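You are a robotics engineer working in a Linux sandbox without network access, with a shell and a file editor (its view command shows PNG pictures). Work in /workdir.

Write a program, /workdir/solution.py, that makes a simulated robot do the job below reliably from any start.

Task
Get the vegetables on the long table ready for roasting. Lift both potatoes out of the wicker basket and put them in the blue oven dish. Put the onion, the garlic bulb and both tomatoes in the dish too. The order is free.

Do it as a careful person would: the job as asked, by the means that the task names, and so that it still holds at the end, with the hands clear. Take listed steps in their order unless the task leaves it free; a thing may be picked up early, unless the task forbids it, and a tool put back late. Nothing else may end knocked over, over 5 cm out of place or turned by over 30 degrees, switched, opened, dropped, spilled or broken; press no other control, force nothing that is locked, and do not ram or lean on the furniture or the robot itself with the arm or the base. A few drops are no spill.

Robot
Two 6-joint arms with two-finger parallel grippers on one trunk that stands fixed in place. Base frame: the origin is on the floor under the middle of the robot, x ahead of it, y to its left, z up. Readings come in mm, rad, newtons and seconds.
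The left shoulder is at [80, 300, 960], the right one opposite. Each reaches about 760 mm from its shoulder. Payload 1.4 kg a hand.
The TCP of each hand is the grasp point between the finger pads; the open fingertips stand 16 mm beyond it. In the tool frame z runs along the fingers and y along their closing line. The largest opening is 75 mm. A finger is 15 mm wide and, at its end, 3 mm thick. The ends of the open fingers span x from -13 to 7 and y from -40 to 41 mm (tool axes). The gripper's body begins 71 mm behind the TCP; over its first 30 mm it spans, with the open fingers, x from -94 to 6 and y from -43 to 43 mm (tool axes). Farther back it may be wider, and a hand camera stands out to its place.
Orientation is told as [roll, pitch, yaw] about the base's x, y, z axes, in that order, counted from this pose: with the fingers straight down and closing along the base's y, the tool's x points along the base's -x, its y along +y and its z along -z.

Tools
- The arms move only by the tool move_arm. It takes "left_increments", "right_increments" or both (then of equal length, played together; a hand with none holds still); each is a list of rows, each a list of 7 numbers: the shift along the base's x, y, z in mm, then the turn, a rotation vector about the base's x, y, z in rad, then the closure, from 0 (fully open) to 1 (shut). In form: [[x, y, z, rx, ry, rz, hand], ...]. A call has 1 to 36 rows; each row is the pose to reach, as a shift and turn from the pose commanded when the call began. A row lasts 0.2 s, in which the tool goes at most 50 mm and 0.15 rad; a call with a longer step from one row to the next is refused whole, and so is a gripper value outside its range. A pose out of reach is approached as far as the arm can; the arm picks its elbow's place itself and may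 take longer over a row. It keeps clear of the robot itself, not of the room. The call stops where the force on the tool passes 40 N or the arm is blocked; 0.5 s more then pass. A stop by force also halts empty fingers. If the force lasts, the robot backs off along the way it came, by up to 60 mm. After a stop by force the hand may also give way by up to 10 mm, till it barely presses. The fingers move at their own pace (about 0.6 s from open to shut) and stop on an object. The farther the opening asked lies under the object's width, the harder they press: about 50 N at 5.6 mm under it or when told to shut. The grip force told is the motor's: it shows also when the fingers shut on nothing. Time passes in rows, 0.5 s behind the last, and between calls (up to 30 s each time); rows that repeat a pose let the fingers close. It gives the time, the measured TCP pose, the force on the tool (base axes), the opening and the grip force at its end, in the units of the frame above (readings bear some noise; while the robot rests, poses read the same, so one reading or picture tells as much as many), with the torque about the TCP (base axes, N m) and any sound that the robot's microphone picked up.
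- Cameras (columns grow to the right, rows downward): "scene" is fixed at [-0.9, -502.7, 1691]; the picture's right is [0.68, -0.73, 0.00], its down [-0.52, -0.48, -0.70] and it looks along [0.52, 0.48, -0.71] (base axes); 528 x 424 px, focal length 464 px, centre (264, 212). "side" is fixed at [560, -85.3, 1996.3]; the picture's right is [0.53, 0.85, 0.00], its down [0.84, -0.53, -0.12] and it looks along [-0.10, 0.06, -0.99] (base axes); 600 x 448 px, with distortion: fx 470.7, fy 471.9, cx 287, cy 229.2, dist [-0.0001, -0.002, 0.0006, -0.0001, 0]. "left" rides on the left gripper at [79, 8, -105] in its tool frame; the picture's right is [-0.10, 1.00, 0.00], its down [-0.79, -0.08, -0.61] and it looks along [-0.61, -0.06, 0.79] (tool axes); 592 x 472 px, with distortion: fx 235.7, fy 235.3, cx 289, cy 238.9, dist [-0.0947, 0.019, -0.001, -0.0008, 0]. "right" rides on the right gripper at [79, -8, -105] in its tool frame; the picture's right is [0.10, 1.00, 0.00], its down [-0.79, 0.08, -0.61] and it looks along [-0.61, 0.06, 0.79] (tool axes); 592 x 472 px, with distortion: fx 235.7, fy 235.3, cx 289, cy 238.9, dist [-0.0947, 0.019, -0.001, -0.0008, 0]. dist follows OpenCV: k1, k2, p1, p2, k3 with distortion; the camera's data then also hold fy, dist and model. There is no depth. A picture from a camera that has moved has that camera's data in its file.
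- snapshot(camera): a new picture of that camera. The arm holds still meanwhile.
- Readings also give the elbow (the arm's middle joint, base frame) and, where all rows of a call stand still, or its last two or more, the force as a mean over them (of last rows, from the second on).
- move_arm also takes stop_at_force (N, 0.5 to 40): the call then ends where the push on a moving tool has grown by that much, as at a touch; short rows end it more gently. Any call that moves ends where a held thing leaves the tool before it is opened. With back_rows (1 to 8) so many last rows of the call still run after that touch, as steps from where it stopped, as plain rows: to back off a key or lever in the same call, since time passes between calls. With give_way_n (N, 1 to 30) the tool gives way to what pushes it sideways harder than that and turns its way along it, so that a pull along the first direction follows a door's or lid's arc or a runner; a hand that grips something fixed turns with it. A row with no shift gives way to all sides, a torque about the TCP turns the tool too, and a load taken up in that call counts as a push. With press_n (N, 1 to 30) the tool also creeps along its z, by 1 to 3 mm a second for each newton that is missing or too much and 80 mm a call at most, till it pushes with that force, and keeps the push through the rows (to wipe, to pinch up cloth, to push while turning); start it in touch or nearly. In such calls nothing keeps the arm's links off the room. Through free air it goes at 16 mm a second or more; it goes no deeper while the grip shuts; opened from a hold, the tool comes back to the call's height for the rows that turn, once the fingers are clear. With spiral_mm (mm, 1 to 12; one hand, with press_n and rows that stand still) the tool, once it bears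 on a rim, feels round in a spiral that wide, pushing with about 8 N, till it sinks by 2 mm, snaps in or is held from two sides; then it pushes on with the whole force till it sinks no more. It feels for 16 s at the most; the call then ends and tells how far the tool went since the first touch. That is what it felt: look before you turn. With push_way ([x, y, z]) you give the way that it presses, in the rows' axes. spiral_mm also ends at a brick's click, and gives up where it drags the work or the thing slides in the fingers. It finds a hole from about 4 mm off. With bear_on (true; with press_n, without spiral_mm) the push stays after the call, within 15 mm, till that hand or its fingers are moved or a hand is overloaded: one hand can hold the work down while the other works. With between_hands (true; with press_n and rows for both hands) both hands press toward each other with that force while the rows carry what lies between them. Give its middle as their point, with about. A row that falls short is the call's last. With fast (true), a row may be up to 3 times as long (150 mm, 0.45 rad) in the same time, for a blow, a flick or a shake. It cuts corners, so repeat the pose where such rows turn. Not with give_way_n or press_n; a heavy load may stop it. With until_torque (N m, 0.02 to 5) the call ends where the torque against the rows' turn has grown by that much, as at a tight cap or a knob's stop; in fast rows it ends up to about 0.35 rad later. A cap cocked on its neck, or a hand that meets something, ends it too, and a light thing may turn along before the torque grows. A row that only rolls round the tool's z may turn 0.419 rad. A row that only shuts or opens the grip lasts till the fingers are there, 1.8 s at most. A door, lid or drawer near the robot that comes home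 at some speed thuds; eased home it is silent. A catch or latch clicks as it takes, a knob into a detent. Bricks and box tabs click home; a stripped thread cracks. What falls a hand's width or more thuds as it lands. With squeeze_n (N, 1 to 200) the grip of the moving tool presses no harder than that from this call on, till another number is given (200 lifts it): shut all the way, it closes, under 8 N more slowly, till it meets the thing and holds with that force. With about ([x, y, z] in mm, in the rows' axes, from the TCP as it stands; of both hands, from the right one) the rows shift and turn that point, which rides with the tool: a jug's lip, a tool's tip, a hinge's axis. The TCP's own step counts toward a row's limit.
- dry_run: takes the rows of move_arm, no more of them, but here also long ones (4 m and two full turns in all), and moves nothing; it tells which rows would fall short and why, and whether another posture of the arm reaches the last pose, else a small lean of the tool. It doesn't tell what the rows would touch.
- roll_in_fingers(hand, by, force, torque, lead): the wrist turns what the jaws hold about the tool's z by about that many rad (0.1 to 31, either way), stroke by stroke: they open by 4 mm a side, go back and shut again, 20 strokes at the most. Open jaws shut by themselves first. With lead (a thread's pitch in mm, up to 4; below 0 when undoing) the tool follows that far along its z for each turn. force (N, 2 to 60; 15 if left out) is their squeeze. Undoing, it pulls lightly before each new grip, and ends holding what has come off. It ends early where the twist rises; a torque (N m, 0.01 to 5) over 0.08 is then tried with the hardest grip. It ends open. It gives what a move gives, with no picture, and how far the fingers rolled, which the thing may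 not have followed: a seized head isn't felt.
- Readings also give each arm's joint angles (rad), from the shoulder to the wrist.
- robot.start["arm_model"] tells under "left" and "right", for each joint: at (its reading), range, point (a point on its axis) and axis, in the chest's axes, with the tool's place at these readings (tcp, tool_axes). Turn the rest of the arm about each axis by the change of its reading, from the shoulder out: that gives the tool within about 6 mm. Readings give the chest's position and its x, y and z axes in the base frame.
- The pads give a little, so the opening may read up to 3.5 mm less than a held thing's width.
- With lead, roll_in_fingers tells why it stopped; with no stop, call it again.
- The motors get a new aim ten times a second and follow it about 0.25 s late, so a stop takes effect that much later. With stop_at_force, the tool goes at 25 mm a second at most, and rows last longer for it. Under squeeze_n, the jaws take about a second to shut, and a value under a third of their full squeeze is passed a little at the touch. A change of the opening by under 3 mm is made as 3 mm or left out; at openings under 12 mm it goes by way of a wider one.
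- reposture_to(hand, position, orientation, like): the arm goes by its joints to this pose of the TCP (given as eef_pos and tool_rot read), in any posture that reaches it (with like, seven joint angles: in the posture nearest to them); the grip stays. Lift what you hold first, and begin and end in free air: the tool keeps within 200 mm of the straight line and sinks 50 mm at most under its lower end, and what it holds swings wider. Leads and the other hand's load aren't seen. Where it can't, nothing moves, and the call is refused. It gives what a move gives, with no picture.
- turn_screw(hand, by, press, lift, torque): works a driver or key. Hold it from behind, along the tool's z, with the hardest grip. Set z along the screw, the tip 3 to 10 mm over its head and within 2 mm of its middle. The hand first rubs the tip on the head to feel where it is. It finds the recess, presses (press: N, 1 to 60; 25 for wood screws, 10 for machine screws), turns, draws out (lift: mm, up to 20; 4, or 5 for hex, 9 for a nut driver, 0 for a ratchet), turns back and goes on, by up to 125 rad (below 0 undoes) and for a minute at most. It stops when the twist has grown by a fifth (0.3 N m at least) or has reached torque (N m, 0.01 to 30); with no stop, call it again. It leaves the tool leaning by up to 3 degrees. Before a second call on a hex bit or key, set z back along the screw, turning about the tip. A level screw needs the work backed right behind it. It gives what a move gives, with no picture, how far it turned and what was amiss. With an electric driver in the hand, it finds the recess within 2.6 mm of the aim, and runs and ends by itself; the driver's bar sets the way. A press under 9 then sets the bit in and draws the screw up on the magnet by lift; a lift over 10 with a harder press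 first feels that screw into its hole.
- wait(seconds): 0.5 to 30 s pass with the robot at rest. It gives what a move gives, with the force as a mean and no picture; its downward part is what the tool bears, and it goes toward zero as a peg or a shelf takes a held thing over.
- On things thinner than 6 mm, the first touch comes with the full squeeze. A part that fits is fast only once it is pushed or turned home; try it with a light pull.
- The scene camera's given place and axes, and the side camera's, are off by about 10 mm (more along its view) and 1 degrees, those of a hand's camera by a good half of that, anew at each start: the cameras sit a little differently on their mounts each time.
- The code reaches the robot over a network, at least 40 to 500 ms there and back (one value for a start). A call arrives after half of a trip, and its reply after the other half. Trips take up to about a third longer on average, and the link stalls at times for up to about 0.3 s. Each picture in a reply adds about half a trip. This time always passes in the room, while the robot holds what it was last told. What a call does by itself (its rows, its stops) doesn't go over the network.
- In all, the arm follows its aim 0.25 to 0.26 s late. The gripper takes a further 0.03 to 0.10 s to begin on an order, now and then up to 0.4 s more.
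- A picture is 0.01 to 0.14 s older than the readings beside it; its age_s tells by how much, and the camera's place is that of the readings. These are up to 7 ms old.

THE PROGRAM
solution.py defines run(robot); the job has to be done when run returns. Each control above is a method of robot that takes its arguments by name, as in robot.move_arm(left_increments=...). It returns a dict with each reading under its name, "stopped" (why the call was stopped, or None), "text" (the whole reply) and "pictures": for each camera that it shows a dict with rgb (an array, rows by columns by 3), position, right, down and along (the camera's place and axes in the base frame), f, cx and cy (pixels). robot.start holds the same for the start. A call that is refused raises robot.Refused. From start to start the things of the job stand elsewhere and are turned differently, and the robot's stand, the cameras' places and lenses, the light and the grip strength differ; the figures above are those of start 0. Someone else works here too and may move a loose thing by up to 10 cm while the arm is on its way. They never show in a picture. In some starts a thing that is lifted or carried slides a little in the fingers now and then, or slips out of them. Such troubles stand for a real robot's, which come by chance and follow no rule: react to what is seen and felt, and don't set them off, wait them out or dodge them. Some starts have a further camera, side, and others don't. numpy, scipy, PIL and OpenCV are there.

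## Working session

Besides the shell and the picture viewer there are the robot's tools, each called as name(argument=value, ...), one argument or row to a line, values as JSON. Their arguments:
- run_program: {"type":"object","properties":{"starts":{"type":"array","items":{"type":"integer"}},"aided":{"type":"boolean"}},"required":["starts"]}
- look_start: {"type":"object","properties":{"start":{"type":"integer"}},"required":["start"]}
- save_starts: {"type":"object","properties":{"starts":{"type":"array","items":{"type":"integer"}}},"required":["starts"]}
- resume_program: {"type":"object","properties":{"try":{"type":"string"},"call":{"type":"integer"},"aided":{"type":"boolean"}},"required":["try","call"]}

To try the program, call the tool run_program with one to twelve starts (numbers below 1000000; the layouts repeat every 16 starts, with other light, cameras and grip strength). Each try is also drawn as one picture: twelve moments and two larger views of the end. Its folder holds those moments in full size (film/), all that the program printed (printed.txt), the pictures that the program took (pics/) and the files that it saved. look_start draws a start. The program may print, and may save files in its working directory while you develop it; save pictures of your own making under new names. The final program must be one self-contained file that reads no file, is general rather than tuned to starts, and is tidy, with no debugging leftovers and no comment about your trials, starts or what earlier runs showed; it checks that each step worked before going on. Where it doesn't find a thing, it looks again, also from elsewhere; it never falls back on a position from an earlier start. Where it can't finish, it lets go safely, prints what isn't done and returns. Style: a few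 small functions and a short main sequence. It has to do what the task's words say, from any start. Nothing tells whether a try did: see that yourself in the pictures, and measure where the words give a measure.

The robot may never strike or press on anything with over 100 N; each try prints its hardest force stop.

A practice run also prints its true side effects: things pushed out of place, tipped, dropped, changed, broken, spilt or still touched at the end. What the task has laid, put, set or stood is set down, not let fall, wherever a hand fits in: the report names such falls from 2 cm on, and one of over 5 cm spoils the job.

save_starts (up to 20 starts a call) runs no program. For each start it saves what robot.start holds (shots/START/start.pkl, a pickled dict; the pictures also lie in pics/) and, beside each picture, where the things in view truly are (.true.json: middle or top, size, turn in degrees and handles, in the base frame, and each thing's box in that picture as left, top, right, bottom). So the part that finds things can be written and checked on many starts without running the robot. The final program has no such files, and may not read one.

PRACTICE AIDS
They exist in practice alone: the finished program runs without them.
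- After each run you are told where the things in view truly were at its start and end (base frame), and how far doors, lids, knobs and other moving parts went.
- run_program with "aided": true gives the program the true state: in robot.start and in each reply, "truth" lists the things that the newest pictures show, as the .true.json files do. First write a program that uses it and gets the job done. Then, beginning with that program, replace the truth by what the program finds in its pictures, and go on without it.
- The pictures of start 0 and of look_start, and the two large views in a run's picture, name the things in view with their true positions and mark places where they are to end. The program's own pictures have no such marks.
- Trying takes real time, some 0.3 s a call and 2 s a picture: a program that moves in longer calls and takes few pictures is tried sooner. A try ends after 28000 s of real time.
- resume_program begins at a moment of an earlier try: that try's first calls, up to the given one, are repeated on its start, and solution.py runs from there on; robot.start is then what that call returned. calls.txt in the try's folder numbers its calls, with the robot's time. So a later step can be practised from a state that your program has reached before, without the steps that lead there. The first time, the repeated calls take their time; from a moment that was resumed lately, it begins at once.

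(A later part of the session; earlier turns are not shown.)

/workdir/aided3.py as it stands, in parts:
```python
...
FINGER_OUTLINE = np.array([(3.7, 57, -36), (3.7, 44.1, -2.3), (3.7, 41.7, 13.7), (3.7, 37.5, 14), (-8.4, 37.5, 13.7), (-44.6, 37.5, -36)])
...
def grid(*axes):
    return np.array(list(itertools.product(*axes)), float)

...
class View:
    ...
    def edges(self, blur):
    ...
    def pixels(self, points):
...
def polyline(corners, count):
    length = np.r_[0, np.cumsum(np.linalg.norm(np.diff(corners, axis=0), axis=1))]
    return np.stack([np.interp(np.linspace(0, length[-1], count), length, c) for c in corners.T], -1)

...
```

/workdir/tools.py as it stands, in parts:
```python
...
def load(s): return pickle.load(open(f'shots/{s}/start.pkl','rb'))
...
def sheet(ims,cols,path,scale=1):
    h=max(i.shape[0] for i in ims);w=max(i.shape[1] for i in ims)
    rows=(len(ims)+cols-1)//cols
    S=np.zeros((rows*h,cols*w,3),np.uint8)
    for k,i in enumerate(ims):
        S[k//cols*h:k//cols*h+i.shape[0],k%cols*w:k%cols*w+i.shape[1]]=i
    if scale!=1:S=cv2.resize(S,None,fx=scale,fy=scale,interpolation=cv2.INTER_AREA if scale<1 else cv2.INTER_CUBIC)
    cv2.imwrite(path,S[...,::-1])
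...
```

run_program(
  starts=[0,2,3,5],
  aided=true,
)

```text
start 0: the program ran to its end; ended at 185 s after 167 calls; force stops 0; side effects: none; picture: runs/007_start0/film.png
truly, at the start (base frame, mm): potato middle [608.0, -349.0, 933.0], turned 176.0 degrees; oven dish middle [590.0, -80.0, 935.0], turned -90.0 degrees; potato middle [611.0, -412.0, 934.0], turned 177.0 degrees; onion middle [650.0, 170.0, 932.0], turned 180.0 degrees; garlic bulb middle [530.0, 170.0, 925.0], turned 180.0 degrees; tomato middle [600.0, 396.0, 928.0], turned -2.0 degrees; tomato middle [505.0, 245.0, 928.0], turned -56.0 degrees; fruit basket middle [610.0, -380.0, 948.0], turned 180.0 degrees
truly, at the end (base frame, mm): potato middle [571.0, 25.0, 933.0], turned -165.0 degrees; oven dish middle [590.0, -80.0, 935.0], turned -90.0 degrees; potato middle [599.0, -172.0, 931.0], turned 178.0 degrees; onion middle [553.0, -68.0, 938.0], turned -172.0 degrees; garlic bulb middle [599.0, -88.0, 931.0], turned 176.0 degrees; tomato middle [614.0, -9.0, 934.0], turned -86.0 degrees; tomato middle [555.0, -138.0, 936.0], turned -73.0 degrees; fruit basket middle [608.0, -384.0, 948.0], turned 178.0 degrees
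0.2] F [8.2, -2.0, 4.5] w 63.6 t 160.6
   move 1 [ 607.  -415.4  998.8] err [ 1.  -0.6 -5.5] lag [0.2 1.6 1.4] rot [ 0.3  0.4 -0.1] F [-8.4, 1.5, -3.8] w 63.6 t 161.5
   move 2 [ 607.  -415.4  998.8] err [ 0.1  0.7 -0.7] lag [0.  0.9 2.1] rot [ 0.1  0.2 -0. ] F [6.5, -1.0, 1.8] w 63.6 t 162.3
   move 0 [ 607.  -415.4  933.8] err [ 1.5  0.6 11.3] lag [ -1.5  -0.6 -11.3] rot [-0.2 -1.2  0.1] F [-11.6, 2.7, -2.1] w 63.2 t 163.8
   move 1 [ 607.  -415.4  933.8] err [2.3 1.5 5.4] lag [ -3.9  -2.1 -16.7] rot [ 0.2 -0.9  0.2] F [-10.1, 2.0, -0.9] w 63.6 t 164.6
   move 2 [ 607.  -415.4  933.8] err [2.7 0.2 3.1] lag [ -6.6  -2.3 -19.9] rot [-0.4 -0.8  0. ] F [7.7, -0.3, 5.7] w 63.6 t 165.4
   move 3 [ 607.  -415.4  933.8] err [2.7 0.1 2.8] lag [ -9.3  -2.3 -22.7] rot [-0.4 -0.8  0. ] F [9.7, 0.0, 7.7] w 63.6 t 166.2
  at grasp True truth in tool [ 2.8 11.6 -0.4] pad [-3.7  0.7  3.6]
   grip 0 41.6 8.5 None 168.8
   move 0 [ 608.6 -415.3 1050. ] err [ -0.7   0.  -18. ] lag [ 0.7  0.  18. ] rot [ 0.7  2.4 -0.1] F [3.7, -0.2, -1.1] w 41.6 t 170.6
   move 1 [ 608.6 -415.3 1050. ] err [-0.2  0.9  1.6] lag [ 0.9 -0.9 16.4] rot [ 0.1 -0.4  0.2] F [-0.2, 0.3, -2.9] w 41.6 t 171.4
  held truth in tool [ 5.   0.5 -0.9]
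  spot [ 14. -96. -54.] [29. -8.  0.] 92
   move 0 [ 601.8 -176.8 1050. ] err [-2.6 -2.4 -2.9] lag [2.6 2.4 2.9] rot [-0.3  1.   0.1] F [-0.2, -0.7, -1.8] w 41.6 t 174.3
  held truth in tool [ 4.1  3.  -1.1]
   move 0 [ 601.8 -176.8  952.4] err [-3.  -1.2 -0.5] lag [3.  1.2 0.5] rot [-0.3  0.6  0.1] F [3.2, 0.5, 0.5] w 41.6 t 176.3
   move 0 [ 601.8 -176.8  935.4] err [0.8 0.  2.6] lag [ 2.3  1.1 -2.1] rot [-0.3  0.4 -0. ] F [1.7, 0.1, 0.9] w 41.6 t 177.5
   down err [0.8 0.  0.6] truth [ 599. -174.  936.] vs spot [-5.  2. 25.] dish [0. 0. 0.]
   grip 55.6 55.6 0.1 None 178.8
   move 0 [ 603.9 -176.4 1050. ] err [ 1.2 -0.2 -9.2] lag [-1.2  0.2  9.2] rot [ 0.   1.1 -0.1] F [-7.7, -1.8, -5.6] w 55.6 t 180.4
   move 0 [ 429.4 -146.6 1120. ] err [ 4.5 -0.6 -4.7] lag [-4.5  0.6  4.7] rot [-0.3  0.1 -0.5] F [4.1, 1.2, 2.4] w 74.8 t 182.6
   move 0 [ 380. -300. 1150.] err [ 3.   0.7 -1.5] lag [-3.  -0.7  1.5] rot [-0.2  0.   0.1] F [1.9, 1.1, 0.8] w 74.8 t 184.7
WORLD [('potato', [571.0, 25.0, 933.0]), ('dish', [590.0, -80.0, 965.0]), ('potato', [599.0, -172.0, 931.0]), ('onion', [553.0, -68.0, 938.0]), ('garlic', [599.0, -88.0, 931.0]), ('tomato', [614.0, -9.0, 934.0]), ('tomato', [555.0, -138.0, 936.0]), ('basket', [608.0, -384.0, 988.0])]
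   rolled [ 0.  2. -5.]

start 2: the program ran to its end; ended at 192 s after 158 calls; force stops 0; side effects: none; picture: runs/007_start2/film.png
truly, at the start (base frame, mm): potato middle [558.0, -299.0, 933.0], turned 176.0 degrees; oven dish middle [540.0, -30.0, 935.0], turned -90.0 degrees; potato middle [561.0, -362.0, 934.0], turned 177.0 degrees; onion middle [600.0, 220.0, 932.0], turned 180.0 degrees; garlic bulb middle [480.0, 220.0, 925.0], turned 180.0 degrees; tomato middle [523.0, 434.0, 928.0], turned 25.0 degrees; tomato middle [414.0, 202.0, 928.0], turned 90.0 degrees; fruit basket middle [560.0, -330.0, 948.0], turned 180.0 degrees
truly, at the end (base frame, mm): potato middle [602.0, -114.0, 933.0], turned 168.0 degrees; oven dish middle [540.0, -30.0, 935.0], turned -90.0 degrees; potato middle [522.0, -98.0, 933.0], turned -138.0 degrees; onion middle [509.0, 51.0, 938.0], turned -160.0 degrees; garlic bulb middle [495.0, -28.0, 931.0], turned -166.0 degrees; tomato middle [575.0, 53.0, 934.0], turned -40.0 degrees; tomato middle [578.0, -45.0, 936.0], turned 58.0 degrees; fruit basket middle [562.0, -334.0, 948.0], turned 177.0 degrees
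0.8] score 0.70
     vs truth [ 4.2 -4.6 -0.7]
   move 0 [ 560.1 -366.9 1000.9] err [ 1.1 -3.2 -9.6] lag [1.9 2.4 2.9] rot [-0.1  0.6 -0. ] F [10.8, -1.1, 4.1] w 63.0 t 165.0
   move 1 [ 560.1 -366.9 1000.9] err [1.  1.5 3.3] lag [ 0.9  0.9 -0.3] rot [-0.  -0.3  0.3] F [-5.6, 0.7, -1.8] w 63.0 t 165.9
   move 0 [ 560.1 -366.9  935.9] err [ 0.9  1.4 12.4] lag [ -0.9  -1.4 -12.4] rot [-0.1 -1.6  0.2] F [4.7, 0.9, 3.9] w 63.0 t 167.6
   move 1 [ 560.1 -366.9  935.9] err [1.8 1.4 4.1] lag [ -2.7  -2.8 -16.4] rot [-0.2 -0.6  0.2] F [0.5, 1.2, 6.0] w 63.0 t 168.5
   move 2 [ 560.1 -366.9  935.9] err [1.5 1.3 3.5] lag [ -4.2  -4.1 -19.9] rot [ 0.1 -0.6  0.1] F [-12.4, 1.9, 0.5] w 63.0 t 169.4
   move 3 [ 560.1 -366.9  935.9] err [1.5 1.1 3.5] lag [ -5.7  -5.3 -23.4] rot [-0.1 -0.5  0.1] F [-7.5, 0.9, 1.6] w 63.0 t 170.3
  at grasp True truth in tool [ 0.7 -1.5  3.7] pad [-4.2  0.6  3.8]
   grip 0 43.6 9.7 None 172.9
   move 0 [ 562.1 -366.9 1050. ] err [ -0.9   0.8 -12.3] lag [ 0.9 -0.8 12.3] rot [0.3 1.6 0.1] F [4.4, -0.7, -0.4] w 43.6 t 174.8
   move 1 [ 562.1 -366.9 1050. ] err [-0.1  0.2 -2.1] lag [ 1.  -1.  14.4] rot [0.1 0.1 0.1] F [-4.3, -0.5, -5.0] w 43.6 t 175.7
  held truth in tool [ 2.3 -4.8  2.2]
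  spot [-14. -64. -54.] [17.  0. 24.] 8
   move 0 [ 523.2  -96.2 1050. ] err [-3.8 -2.1 -1.3] lag [3.8 2.1 1.3] rot [-0.5  0.5 -0.3] F [-9.5, -5.4, -6.5] w 43.6 t 179.5
  held truth in tool [ 2.3 -1.9  1.2]
   move 0 [523.2 -96.2 954.2] err [-2.5 -0.3  0.3] lag [ 2.5  0.3 -0.3] rot [-0.3  0.2  0.2] F [-13.3, -6.0, -5.6] w 43.6 t 182.0
   move 0 [523.2 -96.2 937.2] err [-0.2  0.  -0.9] lag [2.7 0.3 0.6] rot [-0.5  0.4  0.1] F [3.5, 2.3, 3.0] w 43.6 t 183.3
   down err [-0.2  0.  -2.9] truth [524. -98. 934.] vs spot [-2. -4. 23.] dish [0. 0. 0.]
   grip 57.6 57.8 0.0 None 184.8
   move 0 [ 523.6  -96.3 1050. ] err [ 0.3 -0.2 -4.3] lag [-0.3  0.2  4.3] rot [-0.2  0.8 -0.1] F [-7.9, -4.7, -5.9] w 57.8 t 186.8
   move 0 [ 408.6 -103.9 1120. ] err [ 5.1 -0.9 -2. ] lag [-5.1  0.9  2. ] rot [-0.2 -0.4 -0.1] F [4.6, 1.6, 4.6] w 74.6 t 188.8
   move 0 [ 380. -300. 1150.] err [ 2.7 -1.  -1.9] lag [-2.7  1.   1.9] rot [-0.2  0.   0.1] F [0.1, 0.0, -0.8] w 74.6 t 191.6
WORLD [('potato', [602.0, -114.0, 933.0]), ('dish', [540.0, -30.0, 965.0]), ('potato', [522.0, -98.0, 933.0]), ('onion', [509.0, 51.0, 938.0]), ('garlic', [495.0, -28.0, 931.0]), ('tomato', [575.0, 53.0, 934.0]), ('tomato', [578.0, -45.0, 936.0]), ('basket', [562.0, -334.0, 988.0])]
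   rolled [-2.  0. -1.]

start 3: the program ran to its end; ended at 215 s after 152 calls; force stops 0; side effects: none; picture: runs/007_start3/film.png
truly, at the start (base frame, mm): potato middle [508.0, -299.0, 933.0], turned 176.0 degrees; oven dish middle [490.0, -30.0, 935.0], turned -90.0 degrees; potato middle [511.0, -362.0, 934.0], turned 177.0 degrees; onion middle [550.0, 220.0, 932.0], turned 180.0 degrees; garlic bulb middle [430.0, 220.0, 925.0], turned 180.0 degrees; tomato middle [499.0, 416.0, 928.0], turned -129.0 degrees; tomato middle [430.0, 299.0, 928.0], turned 158.0 degrees; fruit basket middle [510.0, -330.0, 948.0], turned 180.0 degrees
truly, at the end (base frame, mm): potato middle [451.0, -134.0, 933.0], turned -127.0 degrees; oven dish middle [490.0, -30.0, 935.0], turned -90.0 degrees; potato middle [522.0, -119.0, 933.0], turned -165.0 degrees; onion middle [470.0, -54.0, 938.0], turned 150.0 degrees; garlic bulb middle [485.0, 42.0, 931.0], turned 161.0 degrees; tomato middle [529.0, -40.0, 935.0], turned 180.0 degrees; tomato middle [538.0, 31.0, 934.0], turned 132.0 degrees; fruit basket middle [515.0, -335.0, 948.0], turned 177.0 degrees; kiwi middle [737.0, -119.0, 1025.0], turned -43.0 degrees; apple middle [722.0, -67.0, 1007.0], turned -73.0 degrees
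 -40.0, 935.0]), ('tomato', [538.0, 31.0, 934.0]), ('basket', [515.0, -335.0, 988.0])]
   rolled [ 0.  4. -2.]
STEP potato [ 515. -307.  933.] todo 1
  grasp (array([  7.,   8., -12.]), np.float64(3.0)) 14
   move 0 [ 501.4 -315.6 1085.3] err [2.7 2.2 2. ] lag [-2.7 -2.2 -2. ] rot [-0.4 -0.6  0.4] F [-8.7, 1.4, -5.4] w 63.0 t 185.1
  track potato [ 520.2 -310.7  933.8] scale 1.04 shift [ 5.2 -3.7  0.8] score 0.80
     vs truth [ 5.2 -3.7  0.8]
   move 0 [ 515.2 -309.7 1002.3] err [-0.3  0.2  4.4] lag [ 0.3 -0.2 -4.4] rot [ 0.1 -0.5  0. ] F [1.8, -0.8, 0.3] w 63.0 t 187.4
  track potato [ 518.1 -308.1  932.1] scale 0.97 shift [-2.1  2.6 -1.6] score 0.83
     vs truth [ 3.1 -1.1 -0.9]
   move 0 [ 513.1 -307.1  935.7] err [ 0.3 -0.9  6.2] lag [-0.3  0.9 -6.2] rot [ 0.4 -0.8  0.3] F [-7.7, 0.4, -1.5] w 63.0 t 189.9
   move 1 [ 513.1 -307.1  935.7] err [ 0.4 -0.2  1.7] lag [-0.7  1.1 -8. ] rot [ 0.1 -0.3 -0.2] F [6.6, -1.3, 5.0] w 63.0 t 191.0
  at grasp True truth in tool [-0.6  2.   3.8] pad [-4.7 -0.5  3.9]
   grip 0 50.1 11.9 None 193.6
   move 0 [ 513.3 -306.9 1050. ] err [ 2.  -1.8 -8.4] lag [-2.   1.8  8.4] rot [-0.5  1.5 -0.2] F [-4.1, 0.5, -4.4] w 50.1 t 195.5
  held truth in tool [0.6 0.9 6. ]
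  spot [-42. -96. -54.] [ 5.  0. 24.] 31
   move 0 [ 444.3 -128.8 1050. ] err [-0.8 -1.3 -1.1] lag [0.8 1.3 1.1] rot [ 0.6  0.5 -0.4] F [2.8, 1.2, 2.1] w 50.1 t 199.7
  held truth in tool [ 1.4 -2.5  6.1]
   move 0 [ 444.3 -128.8  953.4] err [-1.2 -1.   2.7] lag [ 1.2  1.  -2.7] rot [ 0.1 -0.5  0. ] F [-0.1, 0.6, 1.1] w 50.1 t 202.4
   move 0 [ 444.3 -128.8  936.4] err [1.4 0.2 2.5] lag [-0.2  0.7 -5.1] rot [ 0.1 -0.5 -0.1] F [7.4, 3.9, 5.2] w 50.0 t 204.0
   down err [1.4 0.2 0.5] truth [ 448. -132.  934.] vs spot [ 0. -6. 23.] dish [0. 0. 0.]
   grip 64.0 64.0 0.1 None 206.3
   move 0 [ 445.4 -128.7 1050. ] err [ 2.8 -1.  -3.6] lag [-2.8  1.   3.6] rot [-0.1  0.4 -0.1] F [-6.3, -2.2, -3.7] w 64.0 t 208.1
   move 0 [ 398.8  -87.3 1120. ] err [ 3.5 -1.2 -4.6] lag [-3.5  1.2  4.6] rot [-0.6  0.7 -0.1] F [7.2, 3.2, 7.5] w 75.0 t 210.0
   move 0 [ 380. -300. 1150.] err [ 1.7  1.2 -3.6] lag [-1.7 -1.2  3.6] rot [-0.3  0.7 -0.1] F [-0.8, 1.1, -4.6] w 75.0 t 213.3
WORLD [('potato', [451.0, -134.0, 933.0]), ('dish', [490.0, -30.0, 965.0]), ('potato', [522.0, -119.0, 933.0]), ('onion', [470.0, -54.0, 938.0]), ('garlic', [485.0, 42.0, 931.0]), ('tomato', [529.0, -40.0, 935.0]), ('tomato', [538.0, 31.0, 934.0]), ('basket', [515.0, -335.0, 988.0])]
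   rolled [ 3. -2. -1.]

start 5: the program ran to its end; ended at 204 s after 185 calls; force stops 0; side effects: garlic was dropped, not set down; garlic bulb was let fall 11 cm into its place; picture: runs/007_start5/film.png
truly, at the start (base frame, mm): potato middle [608.0, -249.0, 933.0], turned 176.0 degrees; oven dish middle [590.0, 20.0, 935.0], turned -90.0 degrees; potato middle [611.0, -312.0, 934.0], turned 177.0 degrees; onion middle [650.0, 270.0, 932.0], turned 180.0 degrees; garlic bulb middle [530.0, 270.0, 925.0], turned 180.0 degrees; tomato middle [564.0, 384.0, 928.0], turned 123.0 degrees; tomato middle [519.0, 478.0, 928.0], turned 99.0 degrees; fruit basket middle [610.0, -280.0, 948.0], turned 180.0 degrees
truly, at the end (base frame, mm): potato middle [608.0, -249.0, 933.0], turned 176.0 degrees; oven dish middle [590.0, 20.0, 935.0], turned -90.0 degrees; potato middle [611.0, -312.0, 934.0], turned 177.0 degrees; onion middle [650.0, 270.0, 932.0], turned 180.0 degrees; garlic bulb middle [512.0, 1.0, 931.0], turned -67.0 degrees; tomato middle [589.0, 38.0, 934.0], turned 101.0 degrees; tomato middle [627.0, -1.0, 936.0], turned 32.0 degrees; fruit basket middle [610.0, -280.0, 948.0], turned 180.0 degrees
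 -4.6] rot [-0.1 -0.8  0.4] F [-0.3, 1.4, 0.7] w 74.9 t 182.9
   move 1 [473.4 219.6 990. ] err [-0.2 -1.2 -1.7] lag [-0.4 -1.8 -2.9] rot [ 0.2  0.2 -0.1] F [-1.3, -0.5, 0.9] w 74.9 t 183.7
  track garlic [478.2 223.3 923.8] scale 0.94 shift [ 1.3  7.3 -0.6] score 0.76
     vs truth [-7.8 -1.7 -3.2]
   move 0 [474.7 226.9 989.4] err [ 0.  -3.9 -4. ] lag [-0.5  2.1  1.1] rot [ 0.2  0.2 -0.2] F [-3.9, -0.5, -2.0] w 74.9 t 184.8
   move 1 [474.7 226.9 989.4] err [ 0.8  0.9 -3.4] lag [-1.3  1.2  4.5] rot [-0.1  0.3  0.4] F [4.1, -1.3, 0.4] w 74.9 t 185.7
   move 0 [474.7 226.9 924.4] err [1.  1.1 6.7] lag [-1.  -1.1 -6.7] rot [-0.  -0.9  0.5] F [-3.6, 1.5, 0.8] w 74.9 t 187.3
   move 1 [474.7 226.9 924.4] err [-0.6  0.2 -2.4] lag [-0.5 -1.3 -4.3] rot [-0.1  0.5 -0.1] F [-6.0, 0.7, -0.8] w 74.9 t 188.1
  at grasp True truth in tool [-10.1   7.3  -4. ] pad [-5.  0.  1.]
   grip 0 49.6 6.9 None 191.1
   move 0 [ 474.2  227.  1025. ] err [-0.3  0.2 -9.6] lag [ 0.3 -0.2  9.6] rot [0.1 1.4 0.1] F [-0.4, 1.3, -2.9] w 49.6 t 192.5
  held truth in tool [-7.6 -1.4 -5.7]
  spot [-56. -16. -54.] [29. 16. 24.] 107
   !! stopped in row 12 (left hand): the held thing left the tool; the commanded pose is now the measured one []
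   move 0 [ 530.    4. 1025.] err [ 0.6  2.2 -0.4] lag [0. 0. 0.] rot [-0.3  0.2  0. ] F [-9.0, 8.6, -5.8] w 21.1 t 198.2
LOST t: 198.2
left_eef_pos: [530.6, 6.2, 1024.6]
left_tool_rot: [-0.065, -0.69, -0.019]
left_ft_force: [-9.0, 8.6, -5.8]
left_moment: [-0.06, -0.02, -0.06]
left_grip_width: 21.1
left_grip_force: 0.1
left_joint angles: [0.614, 0.826, 0.0, 0.574, 1.114, 1.88, 0.471]
left_elbow: [235.1, 177.1, 1139.0]
right_eef_pos: [381.8, -299.7, 1148.2]
right_tool_rot: [0.0, -0.523, 0.002]
right_ft_force: [0.3, 0.7, 0.1]
right_moment: [0.0, 0.03, -0.04]
right_grip_width: 75.0
right_grip_force: 0.0
right_joint angles: [0.0, 0.079, 0.0, 1.07, 1.47, 1.569, -0.002]
right_elbow: [101.1, -300.1, 1223.0]
left joints allow a turn about the tool's z of: [2.618, -1.571]
chest position: [0.1, 0.1, 959.9]
chest axes: [[1.0, 0.0, 0.0], [0.0, 1.0, 0.0], [0.0, 0.0, 1.0]]
stopped in row 12 (left hand): the held thing left the tool; the commanded pose is now the measured one
   grip 75.0 75.0 0.1 None 199.7
   move 0 [ 530.7    6.7 1050. ] err [  0.   -0.3 -13.6] lag [-0.1 -0.2 12.9] rot [ 0.7  1.4 -0. ] F [1.0, -0.9, -2.3] w 75.0 t 200.5
   move 0 [ 380.  300. 1150.] err [ 0.3 -2.  -2.6] lag [-0.3  2.   2.6] rot [-0.1  0.4  0.2] F [-2.9, -1.2, -5.7] w 75.0 t 203.6
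```

```bash
cd /workdir; grep -v "^   move\|^left_\|^right_\|^chest" runs/007_start5/printed.txt | cut -c1-330
```

```text
mount left [-13.8  -7.2  11.3] 0.7033492148558671
mount right [ 4.6 -0.5 -6.8] 0.9662303026516721
WORLD [('potato', [608.0, -249.0, 933.0]), ('dish', [590.0, 20.0, 965.0]), ('potato', [611.0, -312.0, 934.0]), ('onion', [650.0, 270.0, 932.0]), ('garlic', [530.0, 270.0, 925.0]), ('tomato', [564.0, 384.0, 928.0]), ('tomato', [519.0, 478.0, 928.0]), ('basket', [610.0, -280.0, 988.0])]
STEP tomato [519. 478. 928.] todo 6
  grasp (array([13.,  0.,  0.]), np.float64(0.0)) 4
  track tomato [510.  457.2 927. ] scale 0.91 shift [ -9.  -20.8  -1. ] score 0.91
     vs truth [ -9.  -20.8  -1. ]
  MOVED [510.  457.2 927. ] [519. 478. 928.] 1
   grip 75.0 75.0 0.1 None 18.5
WORLD [('potato', [608.0, -249.0, 933.0]), ('dish', [590.0, 20.0, 965.0]), ('potato', [611.0, -312.0, 934.0]), ('onion', [650.0, 270.0, 932.0]), ('garlic', [530.0, 270.0, 925.0]), ('tomato', [564.0, 384.0, 928.0]), ('tomato', [519.0, 478.0, 928.0]), ('basket', [610.0, -280.0, 988.0])]
STEP tomato [519. 478. 928.] todo 6
  grasp (array([13.,  0.,  0.]), np.float64(0.0)) 4
  track tomato [504.3 456.2 927. ] scale 0.91 shift [-14.7 -21.8  -1. ] score 0.79
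     vs truth [-14.7 -21.8  -1. ]
  MOVED [504.3 456.2 927. ] [519. 478. 928.] 1
   grip 75.0 75.0 0.1 None 28.5
WORLD [('potato', [608.0, -249.0, 933.0]), ('dish', [590.0, 20.0, 965.0]), ('potato', [611.0, -312.0, 934.0]), ('onion', [650.0, 270.0, 932.0]), ('garlic', [530.0, 270.0, 925.0]), ('tomato', [564.0, 384.0, 928.0]), ('tomato', [519.0, 478.0, 928.0]), ('basket', [610.0, -280.0, 988.0])]
STEP tomato [519. 478. 928.] todo 6
  grasp (array([13.,  0.,  0.]), np.float64(0.0)) 4
  track tomato [515.5 459.2 927. ] scale 0.93 shift [ -3.5 -18.8  -1. ] score 0.92
     vs truth [ -3.5 -18.8  -1. ]
  track tomato [525.2 467.9 926.7] scale 0.95 shift [ 9.7  8.7 -0.3] score 0.91
     vs truth [  6.2 -10.1  -1.3]
  at grasp True truth in tool [-4.  11.9 -3. ] pad [-5.  0.  1.]
   grip 0 50.7 12.5 None 43.6
  held truth in tool [-1.4  2.1 -6.3]
  spot [ 42. -16. -54.] [ 47. -16. -12.] 65
  held truth in tool [-15.5 -10.3  -6.5]
   down err [ 0.   0.5 -0.4] truth [626.  -4. 944.] vs spot [-6. -8. 33.] dish [0. 0. 0.]
   grip 64.4 64.4 0.0 None 57.7
WORLD [('potato', [608.0, -249.0, 933.0]), ('dish', [590.0, 20.0, 965.0]), ('potato', [611.0, -312.0, 934.0]), ('onion', [650.0, 270.0, 932.0]), ('garlic', [530.0, 270.0, 925.0]), ('tomato', [564.0, 384.0, 928.0]), ('tomato', [627.0, -1.0, 936.0]), ('basket', [610.0, -280.0, 988.0])]
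   rolled [ 1.  3. -8.]
STEP tomato [564. 384. 928.] todo 5
  grasp (array([17.,  0.,  0.]), np.float64(0.0)) 6
  track tomato [561.2 371.4 927. ] scale 0.92 shift [ -2.8 -12.6  -1. ] score 0.96
     vs truth [ -2.8 -12.6  -1. ]
  track tomato [570.2 377.7 926.3] scale 0.93 shift [ 9.   6.3 -0.7] score 0.97
     vs truth [ 6.2 -6.3 -1.7]
  at grasp True truth in tool [-1.8  8.  -5. ] pad [-5.  0.  1.]
   grip 0 48.5 8.3 None 78.2
  held truth in tool [-2.  -1.6 -9.9]
  spot [  0.  32. -54.] [33.  8. 12.] 43
  held truth in tool [ -7.7 -11.  -14.2]
   down err [-0.1 -0.   0.2] truth [582.  40. 944.] vs spot [ -8. -12.  33.] dish [0. 0. 0.]
   grip 62.5 62.3 0.0 None 89.0
WORLD [('potato', [608.0, -249.0, 933.0]), ('dish', [590.0, 20.0, 965.0]), ('potato', [611.0, -312.0, 934.0]), ('onion', [650.0, 270.0, 932.0]), ('garlic', [530.0, 270.0, 925.0]), ('tomato', [589.0, 38.0, 934.0]), ('tomato', [627.0, -1.0, 936.0]), ('basket', [610.0, -280.0, 988.0])]
   rolled [  7.  -2. -10.]
STEP garlic [530. 270. 925.] todo 4
  grasp (array([7., 0., 0.]), np.float64(3.0)) 7
  track garlic [508.9 257.  924.2] scale 0.95 shift [-21.1 -13.   -0.8] score 0.87
     vs truth [-21.1 -13.   -0.8]
  MOVED [508.9 257.  924.2] [530. 270. 925.] 1
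   grip 75.0 75.0 0.0 None 101.0
WORLD [('potato', [608.0, -249.0, 933.0]), ('dish', [590.0, 20.0, 965.0]), ('potato', [611.0, -312.0, 934.0]), ('onion', [650.0, 270.0, 932.0]), ('garlic', [530.0, 270.0, 925.0]), ('tomato', [589.0, 38.0, 934.0]), ('tomato', [627.0, -1.0, 936.0]), ('basket', [610.0, -280.0, 988.0])]
STEP garlic [530. 270. 925.] todo 4
  grasp (array([7., 0., 0.]), np.float64(3.0)) 7
  track garlic [511.5 256.4 924.3] scale 0.97 shift [-18.5 -13.6  -0.7] score 0.82
     vs truth [-18.5 -13.6  -0.7]
  MOVED [511.5 256.4 924.3] [530. 270. 925.] 1
   grip 75.0 75.0 0.0 None 109.8
WORLD [('potato', [608.0, -249.0, 933.0]), ('dish', [590.0, 20.0, 965.0]), ('potato', [611.0, -312.0, 934.0]), ('onion', [650.0, 270.0, 932.0]), ('garlic', [530.0, 270.0, 925.0]), ('tomato', [589.0, 38.0, 934.0]), ('tomato', [627.0, -1.0, 936.0]), ('basket', [610.0, -280.0, 988.0])]
STEP garlic [530. 270. 925.] todo 4
  grasp (array([7., 0., 0.]), np.float64(3.0)) 7
  track garlic [512.2 256.4 924.3] scale 0.96 shift [-17.8 -13.6  -0.7] score 0.85
     vs truth [-17.8 -13.6  -0.7]
  MOVED [512.2 256.4 924.3] [530. 270. 925.] 1
   grip 75.0 75.0 0.0 None 118.5
WORLD [('potato', [608.0, -249.0, 933.0]), ('dish', [590.0, 20.0, 965.0]), ('potato', [611.0, -312.0, 934.0]), ('onion', [650.0, 270.0, 932.0]), ('garlic', [530.0, 270.0, 925.0]), ('tomato', [589.0, 38.0, 934.0]), ('tomato', [627.0, -1.0, 936.0]), ('basket', [610.0, -280.0, 988.0])]
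STEP garlic [530. 270. 925.] todo 4
  grasp (array([7., 0., 0.]), np.float64(3.0)) 7
  track garlic [511.8 256.6 924.3] scale 0.96 shift [-18.2 -13.4  -0.7] score 0.84
     vs truth [-18.2 -13.4  -0.7]
  MOVED [511.8 256.6 924.3] [530. 270. 925.] 1
   grip 75.0 75.0 0.0 None 127.0
WORLD [('potato', [608.0, -249.0, 933.0]), ('dish', [590.0, 20.0, 965.0]), ('potato', [611.0, -312.0, 934.0]), ('onion', [650.0, 270.0, 932.0]), ('garlic', [530.0, 270.0, 925.0]), ('tomato', [589.0, 38.0, 934.0]), ('tomato', [627.0, -1.0, 936.0]), ('basket', [610.0, -280.0, 988.0])]
STEP garlic [530. 270. 925.] todo 4
  grasp (array([7., 0., 0.]), np.float64(3.0)) 7
  track garlic [508.5 258.  924.5] scale 0.98 shift [-21.5 -12.   -0.5] score 0.67
     vs truth [-21.5 -12.   -0.5]
  MOVED [508.5 258.  924.5] [530. 270. 925.] 1
   grip 75.0 75.0 0.1 None 136.4
WORLD [('potato', [608.0, -249.0, 933.0]), ('dish', [590.0, 20.0, 965.0]), ('potato', [611.0, -312.0, 934.0]), ('onion', [650.0, 270.0, 932.0]), ('garlic', [530.0, 270.0, 925.0]), ('tomato', [589.0, 38.0, 934.0]), ('tomato', [627.0, -1.0, 936.0]), ('basket', [610.0, -280.0, 988.0])]
STEP garlic [530. 270. 925.] todo 4
  grasp (array([7., 0., 0.]), np.float64(3.0)) 7
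  track garlic [513.2 256.8 924.4] scale 0.97 shift [-16.8 -13.2  -0.6] score 0.83
     vs truth [-16.8 -13.2  -0.6]
  track garlic [517.6 263.  923.8] scale 0.95 shift [ 4.3  6.2 -0.6] score 0.76
     vs truth [-12.4  -7.   -1.2]
  at grasp True truth in tool [-17.4   7.1   0.7] pad [-4.6 -0.   4. ]
   grip 0 42.6 11.9 None 153.1
   !! stopped in row 3 (left hand): the held thing left the tool; the commanded pose is now the measured one []
LOST t: 155.4
left joints allow a turn about the tool's z of: [2.094, -2.094]
stopped in row 3 (left hand): the held thing left the tool; the commanded pose is now the measured one
   grip 75.0 74.7 0.1 None 156.8
WORLD [('potato', [608.0, -249.0, 933.0]), ('dish', [590.0, 20.0, 965.0]), ('potato', [611.0, -312.0, 934.0]), ('onion', [650.0, 270.0, 932.0]), ('garlic', [533.0, 262.0, 925.0]), ('tomato', [589.0, 38.0, 934.0]), ('tomato', [627.0, -1.0, 936.0]), ('basket', [610.0, -280.0, 988.0])]
STEP garlic [533. 262. 925.] todo 4
  grasp (array([ 11.,  -8., -36.]), np.float64(3.0)) 11
  track garlic [517.8 250.6 925.1] scale 1.01 shift [-15.2 -11.4   0.1] score 0.86
     vs truth [-15.2 -11.4   0.1]
  track garlic [515.7 258.8 924.3] scale 0.98 shift [-2.   8.3 -0.8] score 0.78
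     vs truth [-17.3  -3.2  -0.7]
  at grasp True truth in tool [-14.1  13.7   6.4] pad [-4.3 -0.   3.9]
   grip 0 44.8 12.7 None 170.8
   !! stopped in row 4 (left hand): the held thing left the tool; the commanded pose is now the measured one []
LOST t: 172.7
left joints allow a turn about the tool's z of: [1.396, -2.793]
stopped in row 4 (left hand): the held thing left the tool; the commanded pose is now the measured one
   grip 75.0 74.9 0.2 None 174.1
WORLD [('potato', [608.0, -249.0, 933.0]), ('dish', [590.0, 20.0, 965.0]), ('potato', [611.0, -312.0, 934.0]), ('onion', [650.0, 270.0, 932.0]), ('garlic', [486.0, 225.0, 927.0]), ('tomato', [589.0, 38.0, 934.0]), ('tomato', [627.0, -1.0, 936.0]), ('basket', [610.0, -280.0, 988.0])]
STEP garlic [486. 225. 927.] todo 4
  grasp (array([  5.,   0., -36.]), np.float64(0.0)) 8
  track garlic [476.9 216.  924.3] scale 0.97 shift [-9.1 -9.  -2.7] score 0.78
     vs truth [-9.1 -9.  -2.7]
  track garlic [478.2 223.3 923.8] scale 0.94 shift [ 1.3  7.3 -0.6] score 0.76
     vs truth [-7.8 -1.7 -3.2]
  at grasp True truth in tool [-10.1   7.3  -4. ] pad [-5.  0.  1.]
   grip 0 49.6 6.9 None 191.1
  held truth in tool [-7.6 -1.4 -5.7]
  spot [-56. -16. -54.] [29. 16. 24.] 107
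   !! stopped in row 12 (left hand): the held thing left the tool; the commanded pose is now the measured one []
LOST t: 198.2
left joints allow a turn about the tool's z of: [2.618, -1.571]
stopped in row 12 (left hand): the held thing left the tool; the commanded pose is now the measured one
   grip 75.0 75.0 0.1 None 199.7
```

View /workdir/runs/007_start5/film.png

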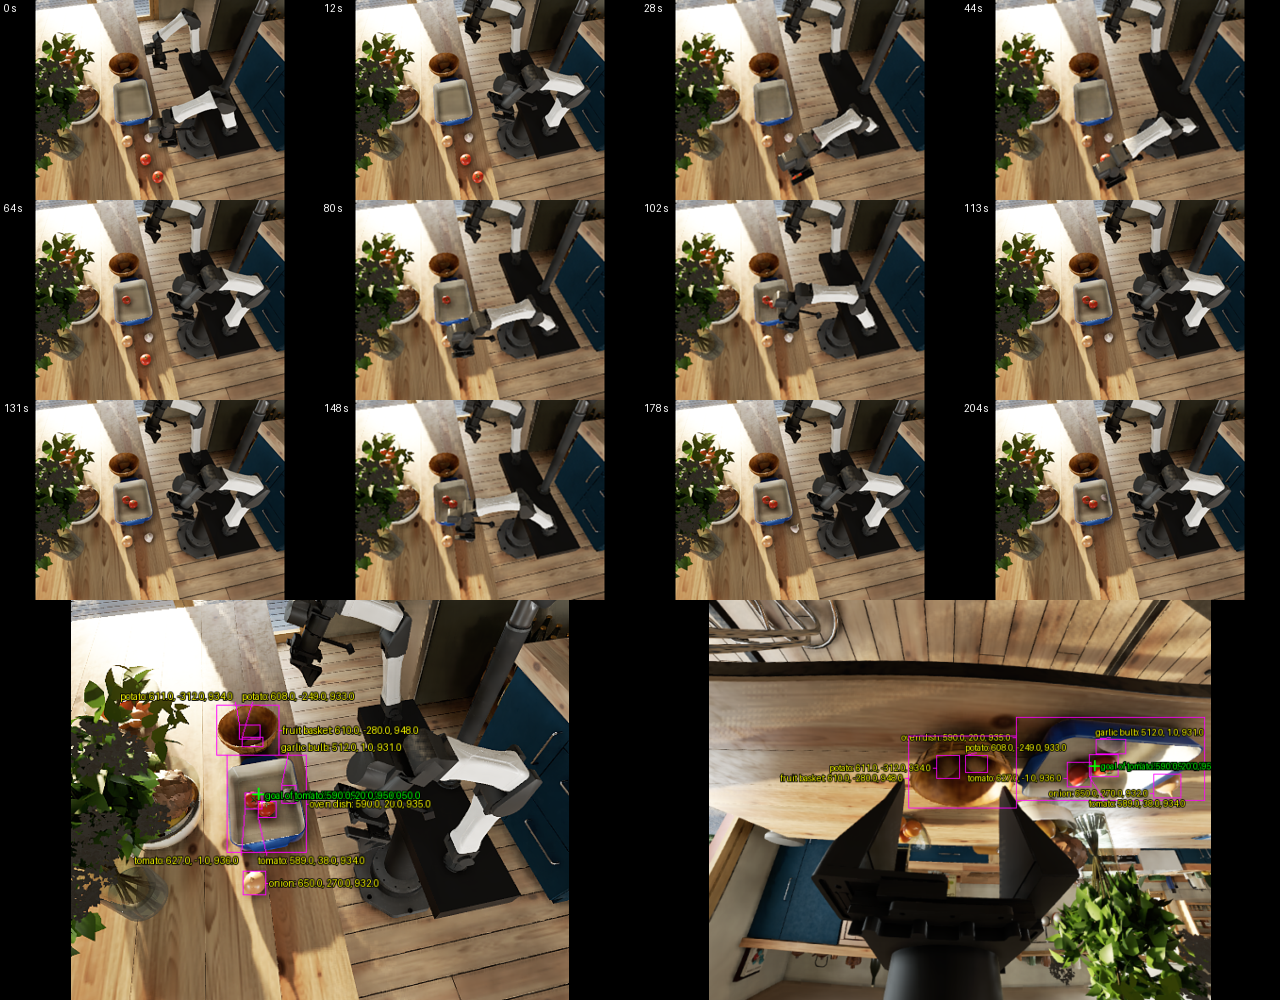

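```bash
cd /workdir; cat >> tools.py <<'EOF'
def getlog(run):
    log=pickle.load(open(run+'/log.pkl','rb'))
    for e in log:
        if e['pic']['rgb'].ndim<3:e['pic']['rgb']=cv2.imdecode(e['pic']['rgb'],1)
    return log
def dots(im,px,col=(0,255,0),r=1,k=1):
    for q in np.ravel(px):cv2.circle(im,(int(round(q.real*k+(k-1)/2)),int(round(q.imag*k+(k-1)/2))),r,col,-1)
def gam(im,g=.7):return (255*(im/255.)**g).astype(np.uint8)
EOF
cat > t6.py <<'EOF'
from tools import *
import aided3 as A,sys
from aided3 import *
log=getlog(sys.argv[1]);ims=[]
m={}
for e in log:
    if e['tag']!='calib' and e['cam'] in('left','right'):m[e['cam']]=e['mount']
for e in log:
    if e['tag']=='calib':
        v=View(e['pic'],e['axes']@m[e['cam']]);im=cv2.resize(gam(e['pic']['rgb'],.5),None,fx=2,fy=2,interpolation=cv2.INTER_CUBIC)
        fingers = np.stack([polyline(FINGER_OUTLINE * (1, side, 1), 45) for side in (-1, 1)])
        dots(im,v.pixels(e['pos']+fingers@e['axes'].T),k=2)
        ims.append(im[300:800,200:1000])
sheet(ims,1,'v/a.png')
EOF
python3 t6.py runs/007_start5; grep mount runs/007*/printed.txt
```

```text
runs/007_start0/printed.txt:mount left [-7.   4.9 -4.5] 0.8530523260761315
runs/007_start0/printed.txt:mount right [ 5.9 -1.5 -3.5] 0.8369720580217443
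runs/007_start2/printed.txt:mount left [ 6.7 -5.  -4.1] 0.9441381242760428
runs/007_start2/printed.txt:mount right [ 2.3  0.9 -2.9] 0.8744769990630806
runs/007_start3/printed.txt:mount left [11.7  2.7 -1.8] 0.8590072081856122
runs/007_start3/printed.txt:mount right [-6.4 -1.4  7.8] 0.8920285679668004
runs/007_start5/printed.txt:mount left [-13.8  -7.2  11.3] 0.7033492148558671
runs/007_start5/printed.txt:mount right [ 4.6 -0.5 -6.8] 0.9662303026516721
```

View /workdir/v/a.png

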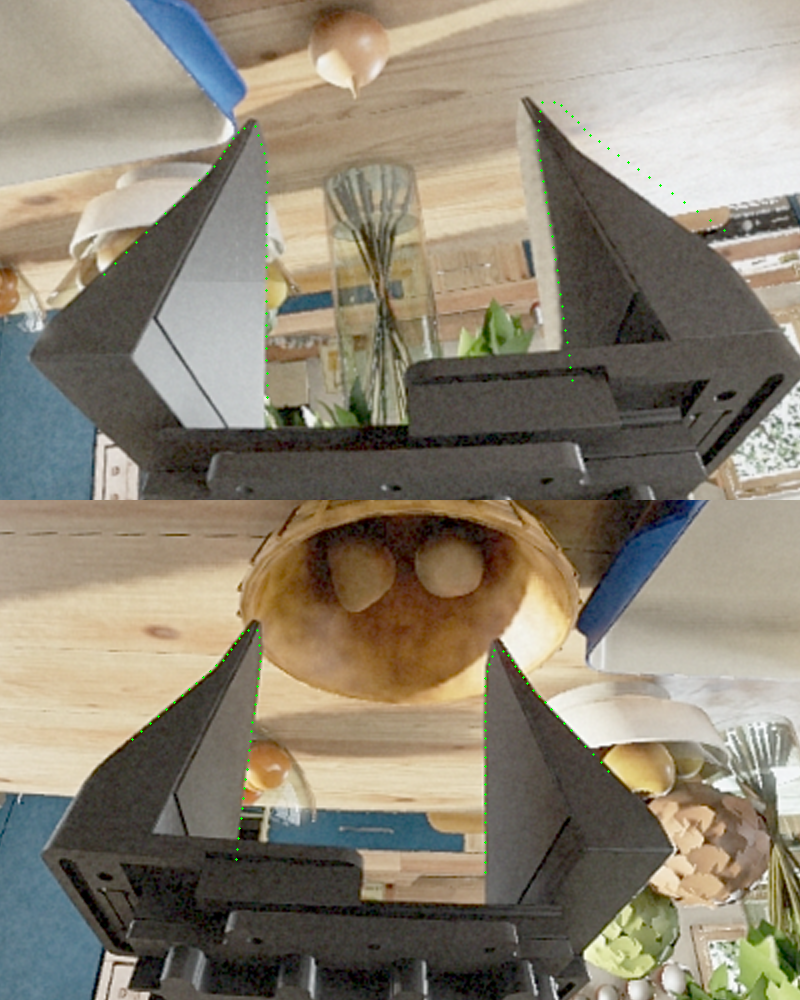

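```bash
cd /workdir; cat > t7.py <<'EOF'
from tools import *
import aided3 as A,sys
from aided3 import *
# mean picture/field of the gripper
ims=[]
for run in ('007_start2','007_start5'):
  log=getlog('runs/'+run)
  for cam in('left','right'):
    es=[e for e in log if e['cam']==cam and e['width']>74]
    F=np.mean([View(e['pic']).edges(1) for e in es],0);mag=np.hypot(F[...,0],F[...,1])
    im=np.repeat(np.clip(mag*200,0,255).astype(np.uint8)[...,None],3,2)
    ims.append(cv2.resize(im[180:440,80:520],None,fx=1.5,fy=1.5));print(len(es))
sheet(ims,2,'v/a.png')
EOF
python3 t7.py
```

```text
18
9
43
13
```

View /workdir/v/a.png

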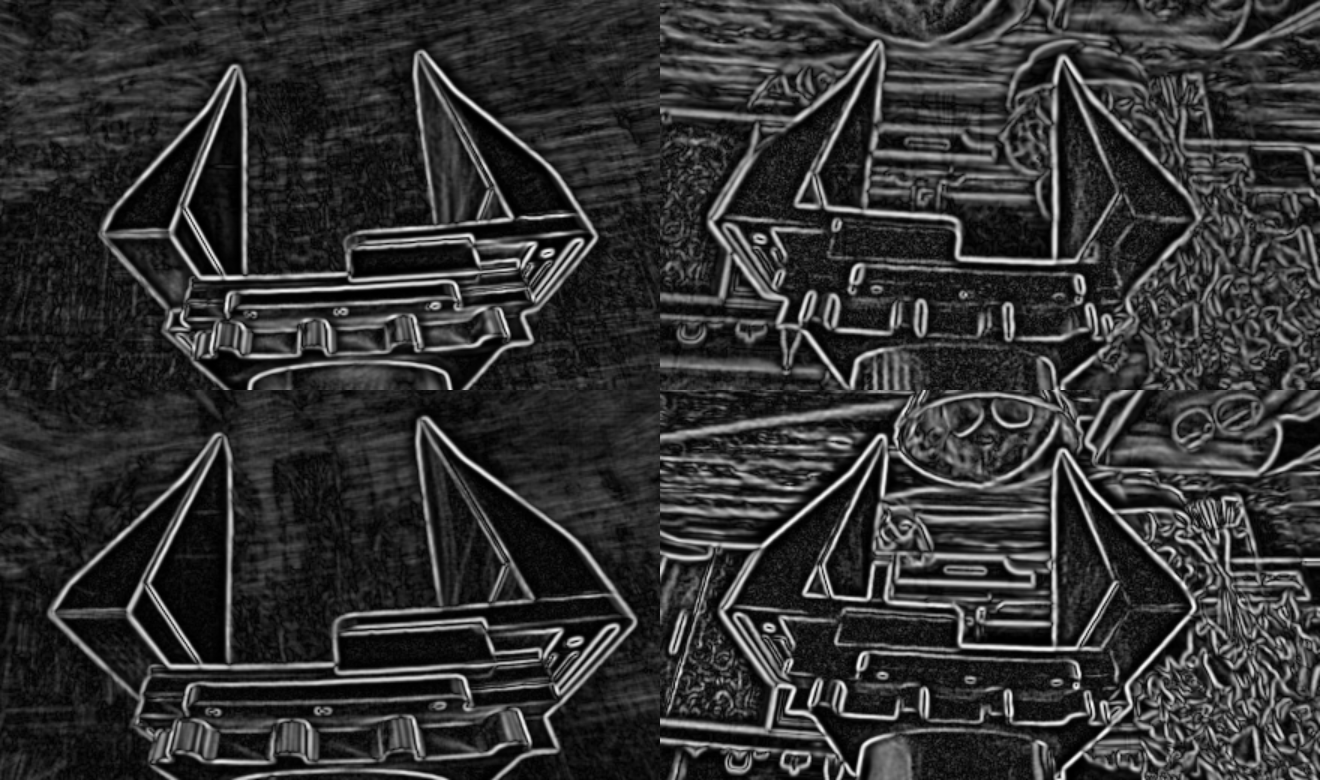

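```bash
cd /workdir; cat > t8.py <<'EOF'
from tools import *
import aided3 as A,sys,pickle
from aided3 import *
cams=[]
for run in ('007_start0','007_start2','007_start3','007_start5'):
  log=getlog('runs/'+run)
  for cam in('left','right'):
    es=[e for e in log if e['cam']==cam and e['width']>74]
    es=[e for i,e in enumerate(es) if e['tag']!='survey' or i<2]
    e=es[-1];p=dict(e['pic']);p['position']=(p['position']-e['pos'])@e['axes']
    for k in('right','down','along'):p[k]=p[k]@e['axes']
    v=View(p);
    for b in(1,2):v.fields[b]=np.mean([View(e['pic']).edges(b) for e in es],0)
    cams.append((v,e['mount'],np.mean([e['width'] for e in es])))
    print(cam,len(es),p['position'],p['f'],p['cx'],p['cy'],e['mount'],cams[-1][2])
pickle.dump(cams,open('cams.pkl','wb'))
v,m,_=cams[3]
def back(px,x=3.7):
    P=grid((x,),np.arange(-100,100,.25),np.arange(-90,20,.25));q=v.pixels(P-m);return P[np.abs(q-px).argmin()]
for px in [(762,125),(710,220),(785,298),(1165,165),(1198,218),(1125,302)]:
    print(px,back((px[0]-660)/1.5+80+1j*(px[1]/1.5+180)))
EOF
python3 t8.py
```

```text
left 15 [  79.6    8.  -104.7] 235.7 289.0 238.9 [-7.   4.9 -4.5] 75.04000000000002
right 3 [  79.4   -7.7 -105.2] 235.7 289.0 238.9 [ 5.9 -1.5 -3.5] 75.06666666666666
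left 15 [  79.4    7.3 -104.4] 235.7 289.0 238.9 [ 6.7 -5.  -4.1] 74.83999999999999
right 3 [  79.4   -7.1 -104.6] 235.7 289.0 238.9 [ 2.3  0.9 -2.9] 74.8
left 13 [  79.4    7.5 -104.3] 235.7 289.0 238.9 [11.7  2.7 -1.8] 74.82307692307693
right 3 [  78.7   -7.8 -104.1] 235.7 289.0 238.9 [-6.4 -1.4  7.8] 75.0
left 32 [  79.     7.5 -104.6] 235.7 289.0 238.9 [-13.8  -7.2  11.3] 74.9625
right 2 [  80.    -7.3 -104.6] 235.7 289.0 238.9 [ 4.6 -0.5 -6.8] 75.0
(762, 125) [  3.7 -63.  -32.5]
(710, 220) [  3.7 -60.8 -65. ]
(785, 298) [  3.7 -36.8 -80.2]
(1165, 165) [  3.7  61.5 -37.8]
(1198, 218) [  3.7  63.2 -56.5]
(1125, 302) [  3.7  34.8 -78.2]
```

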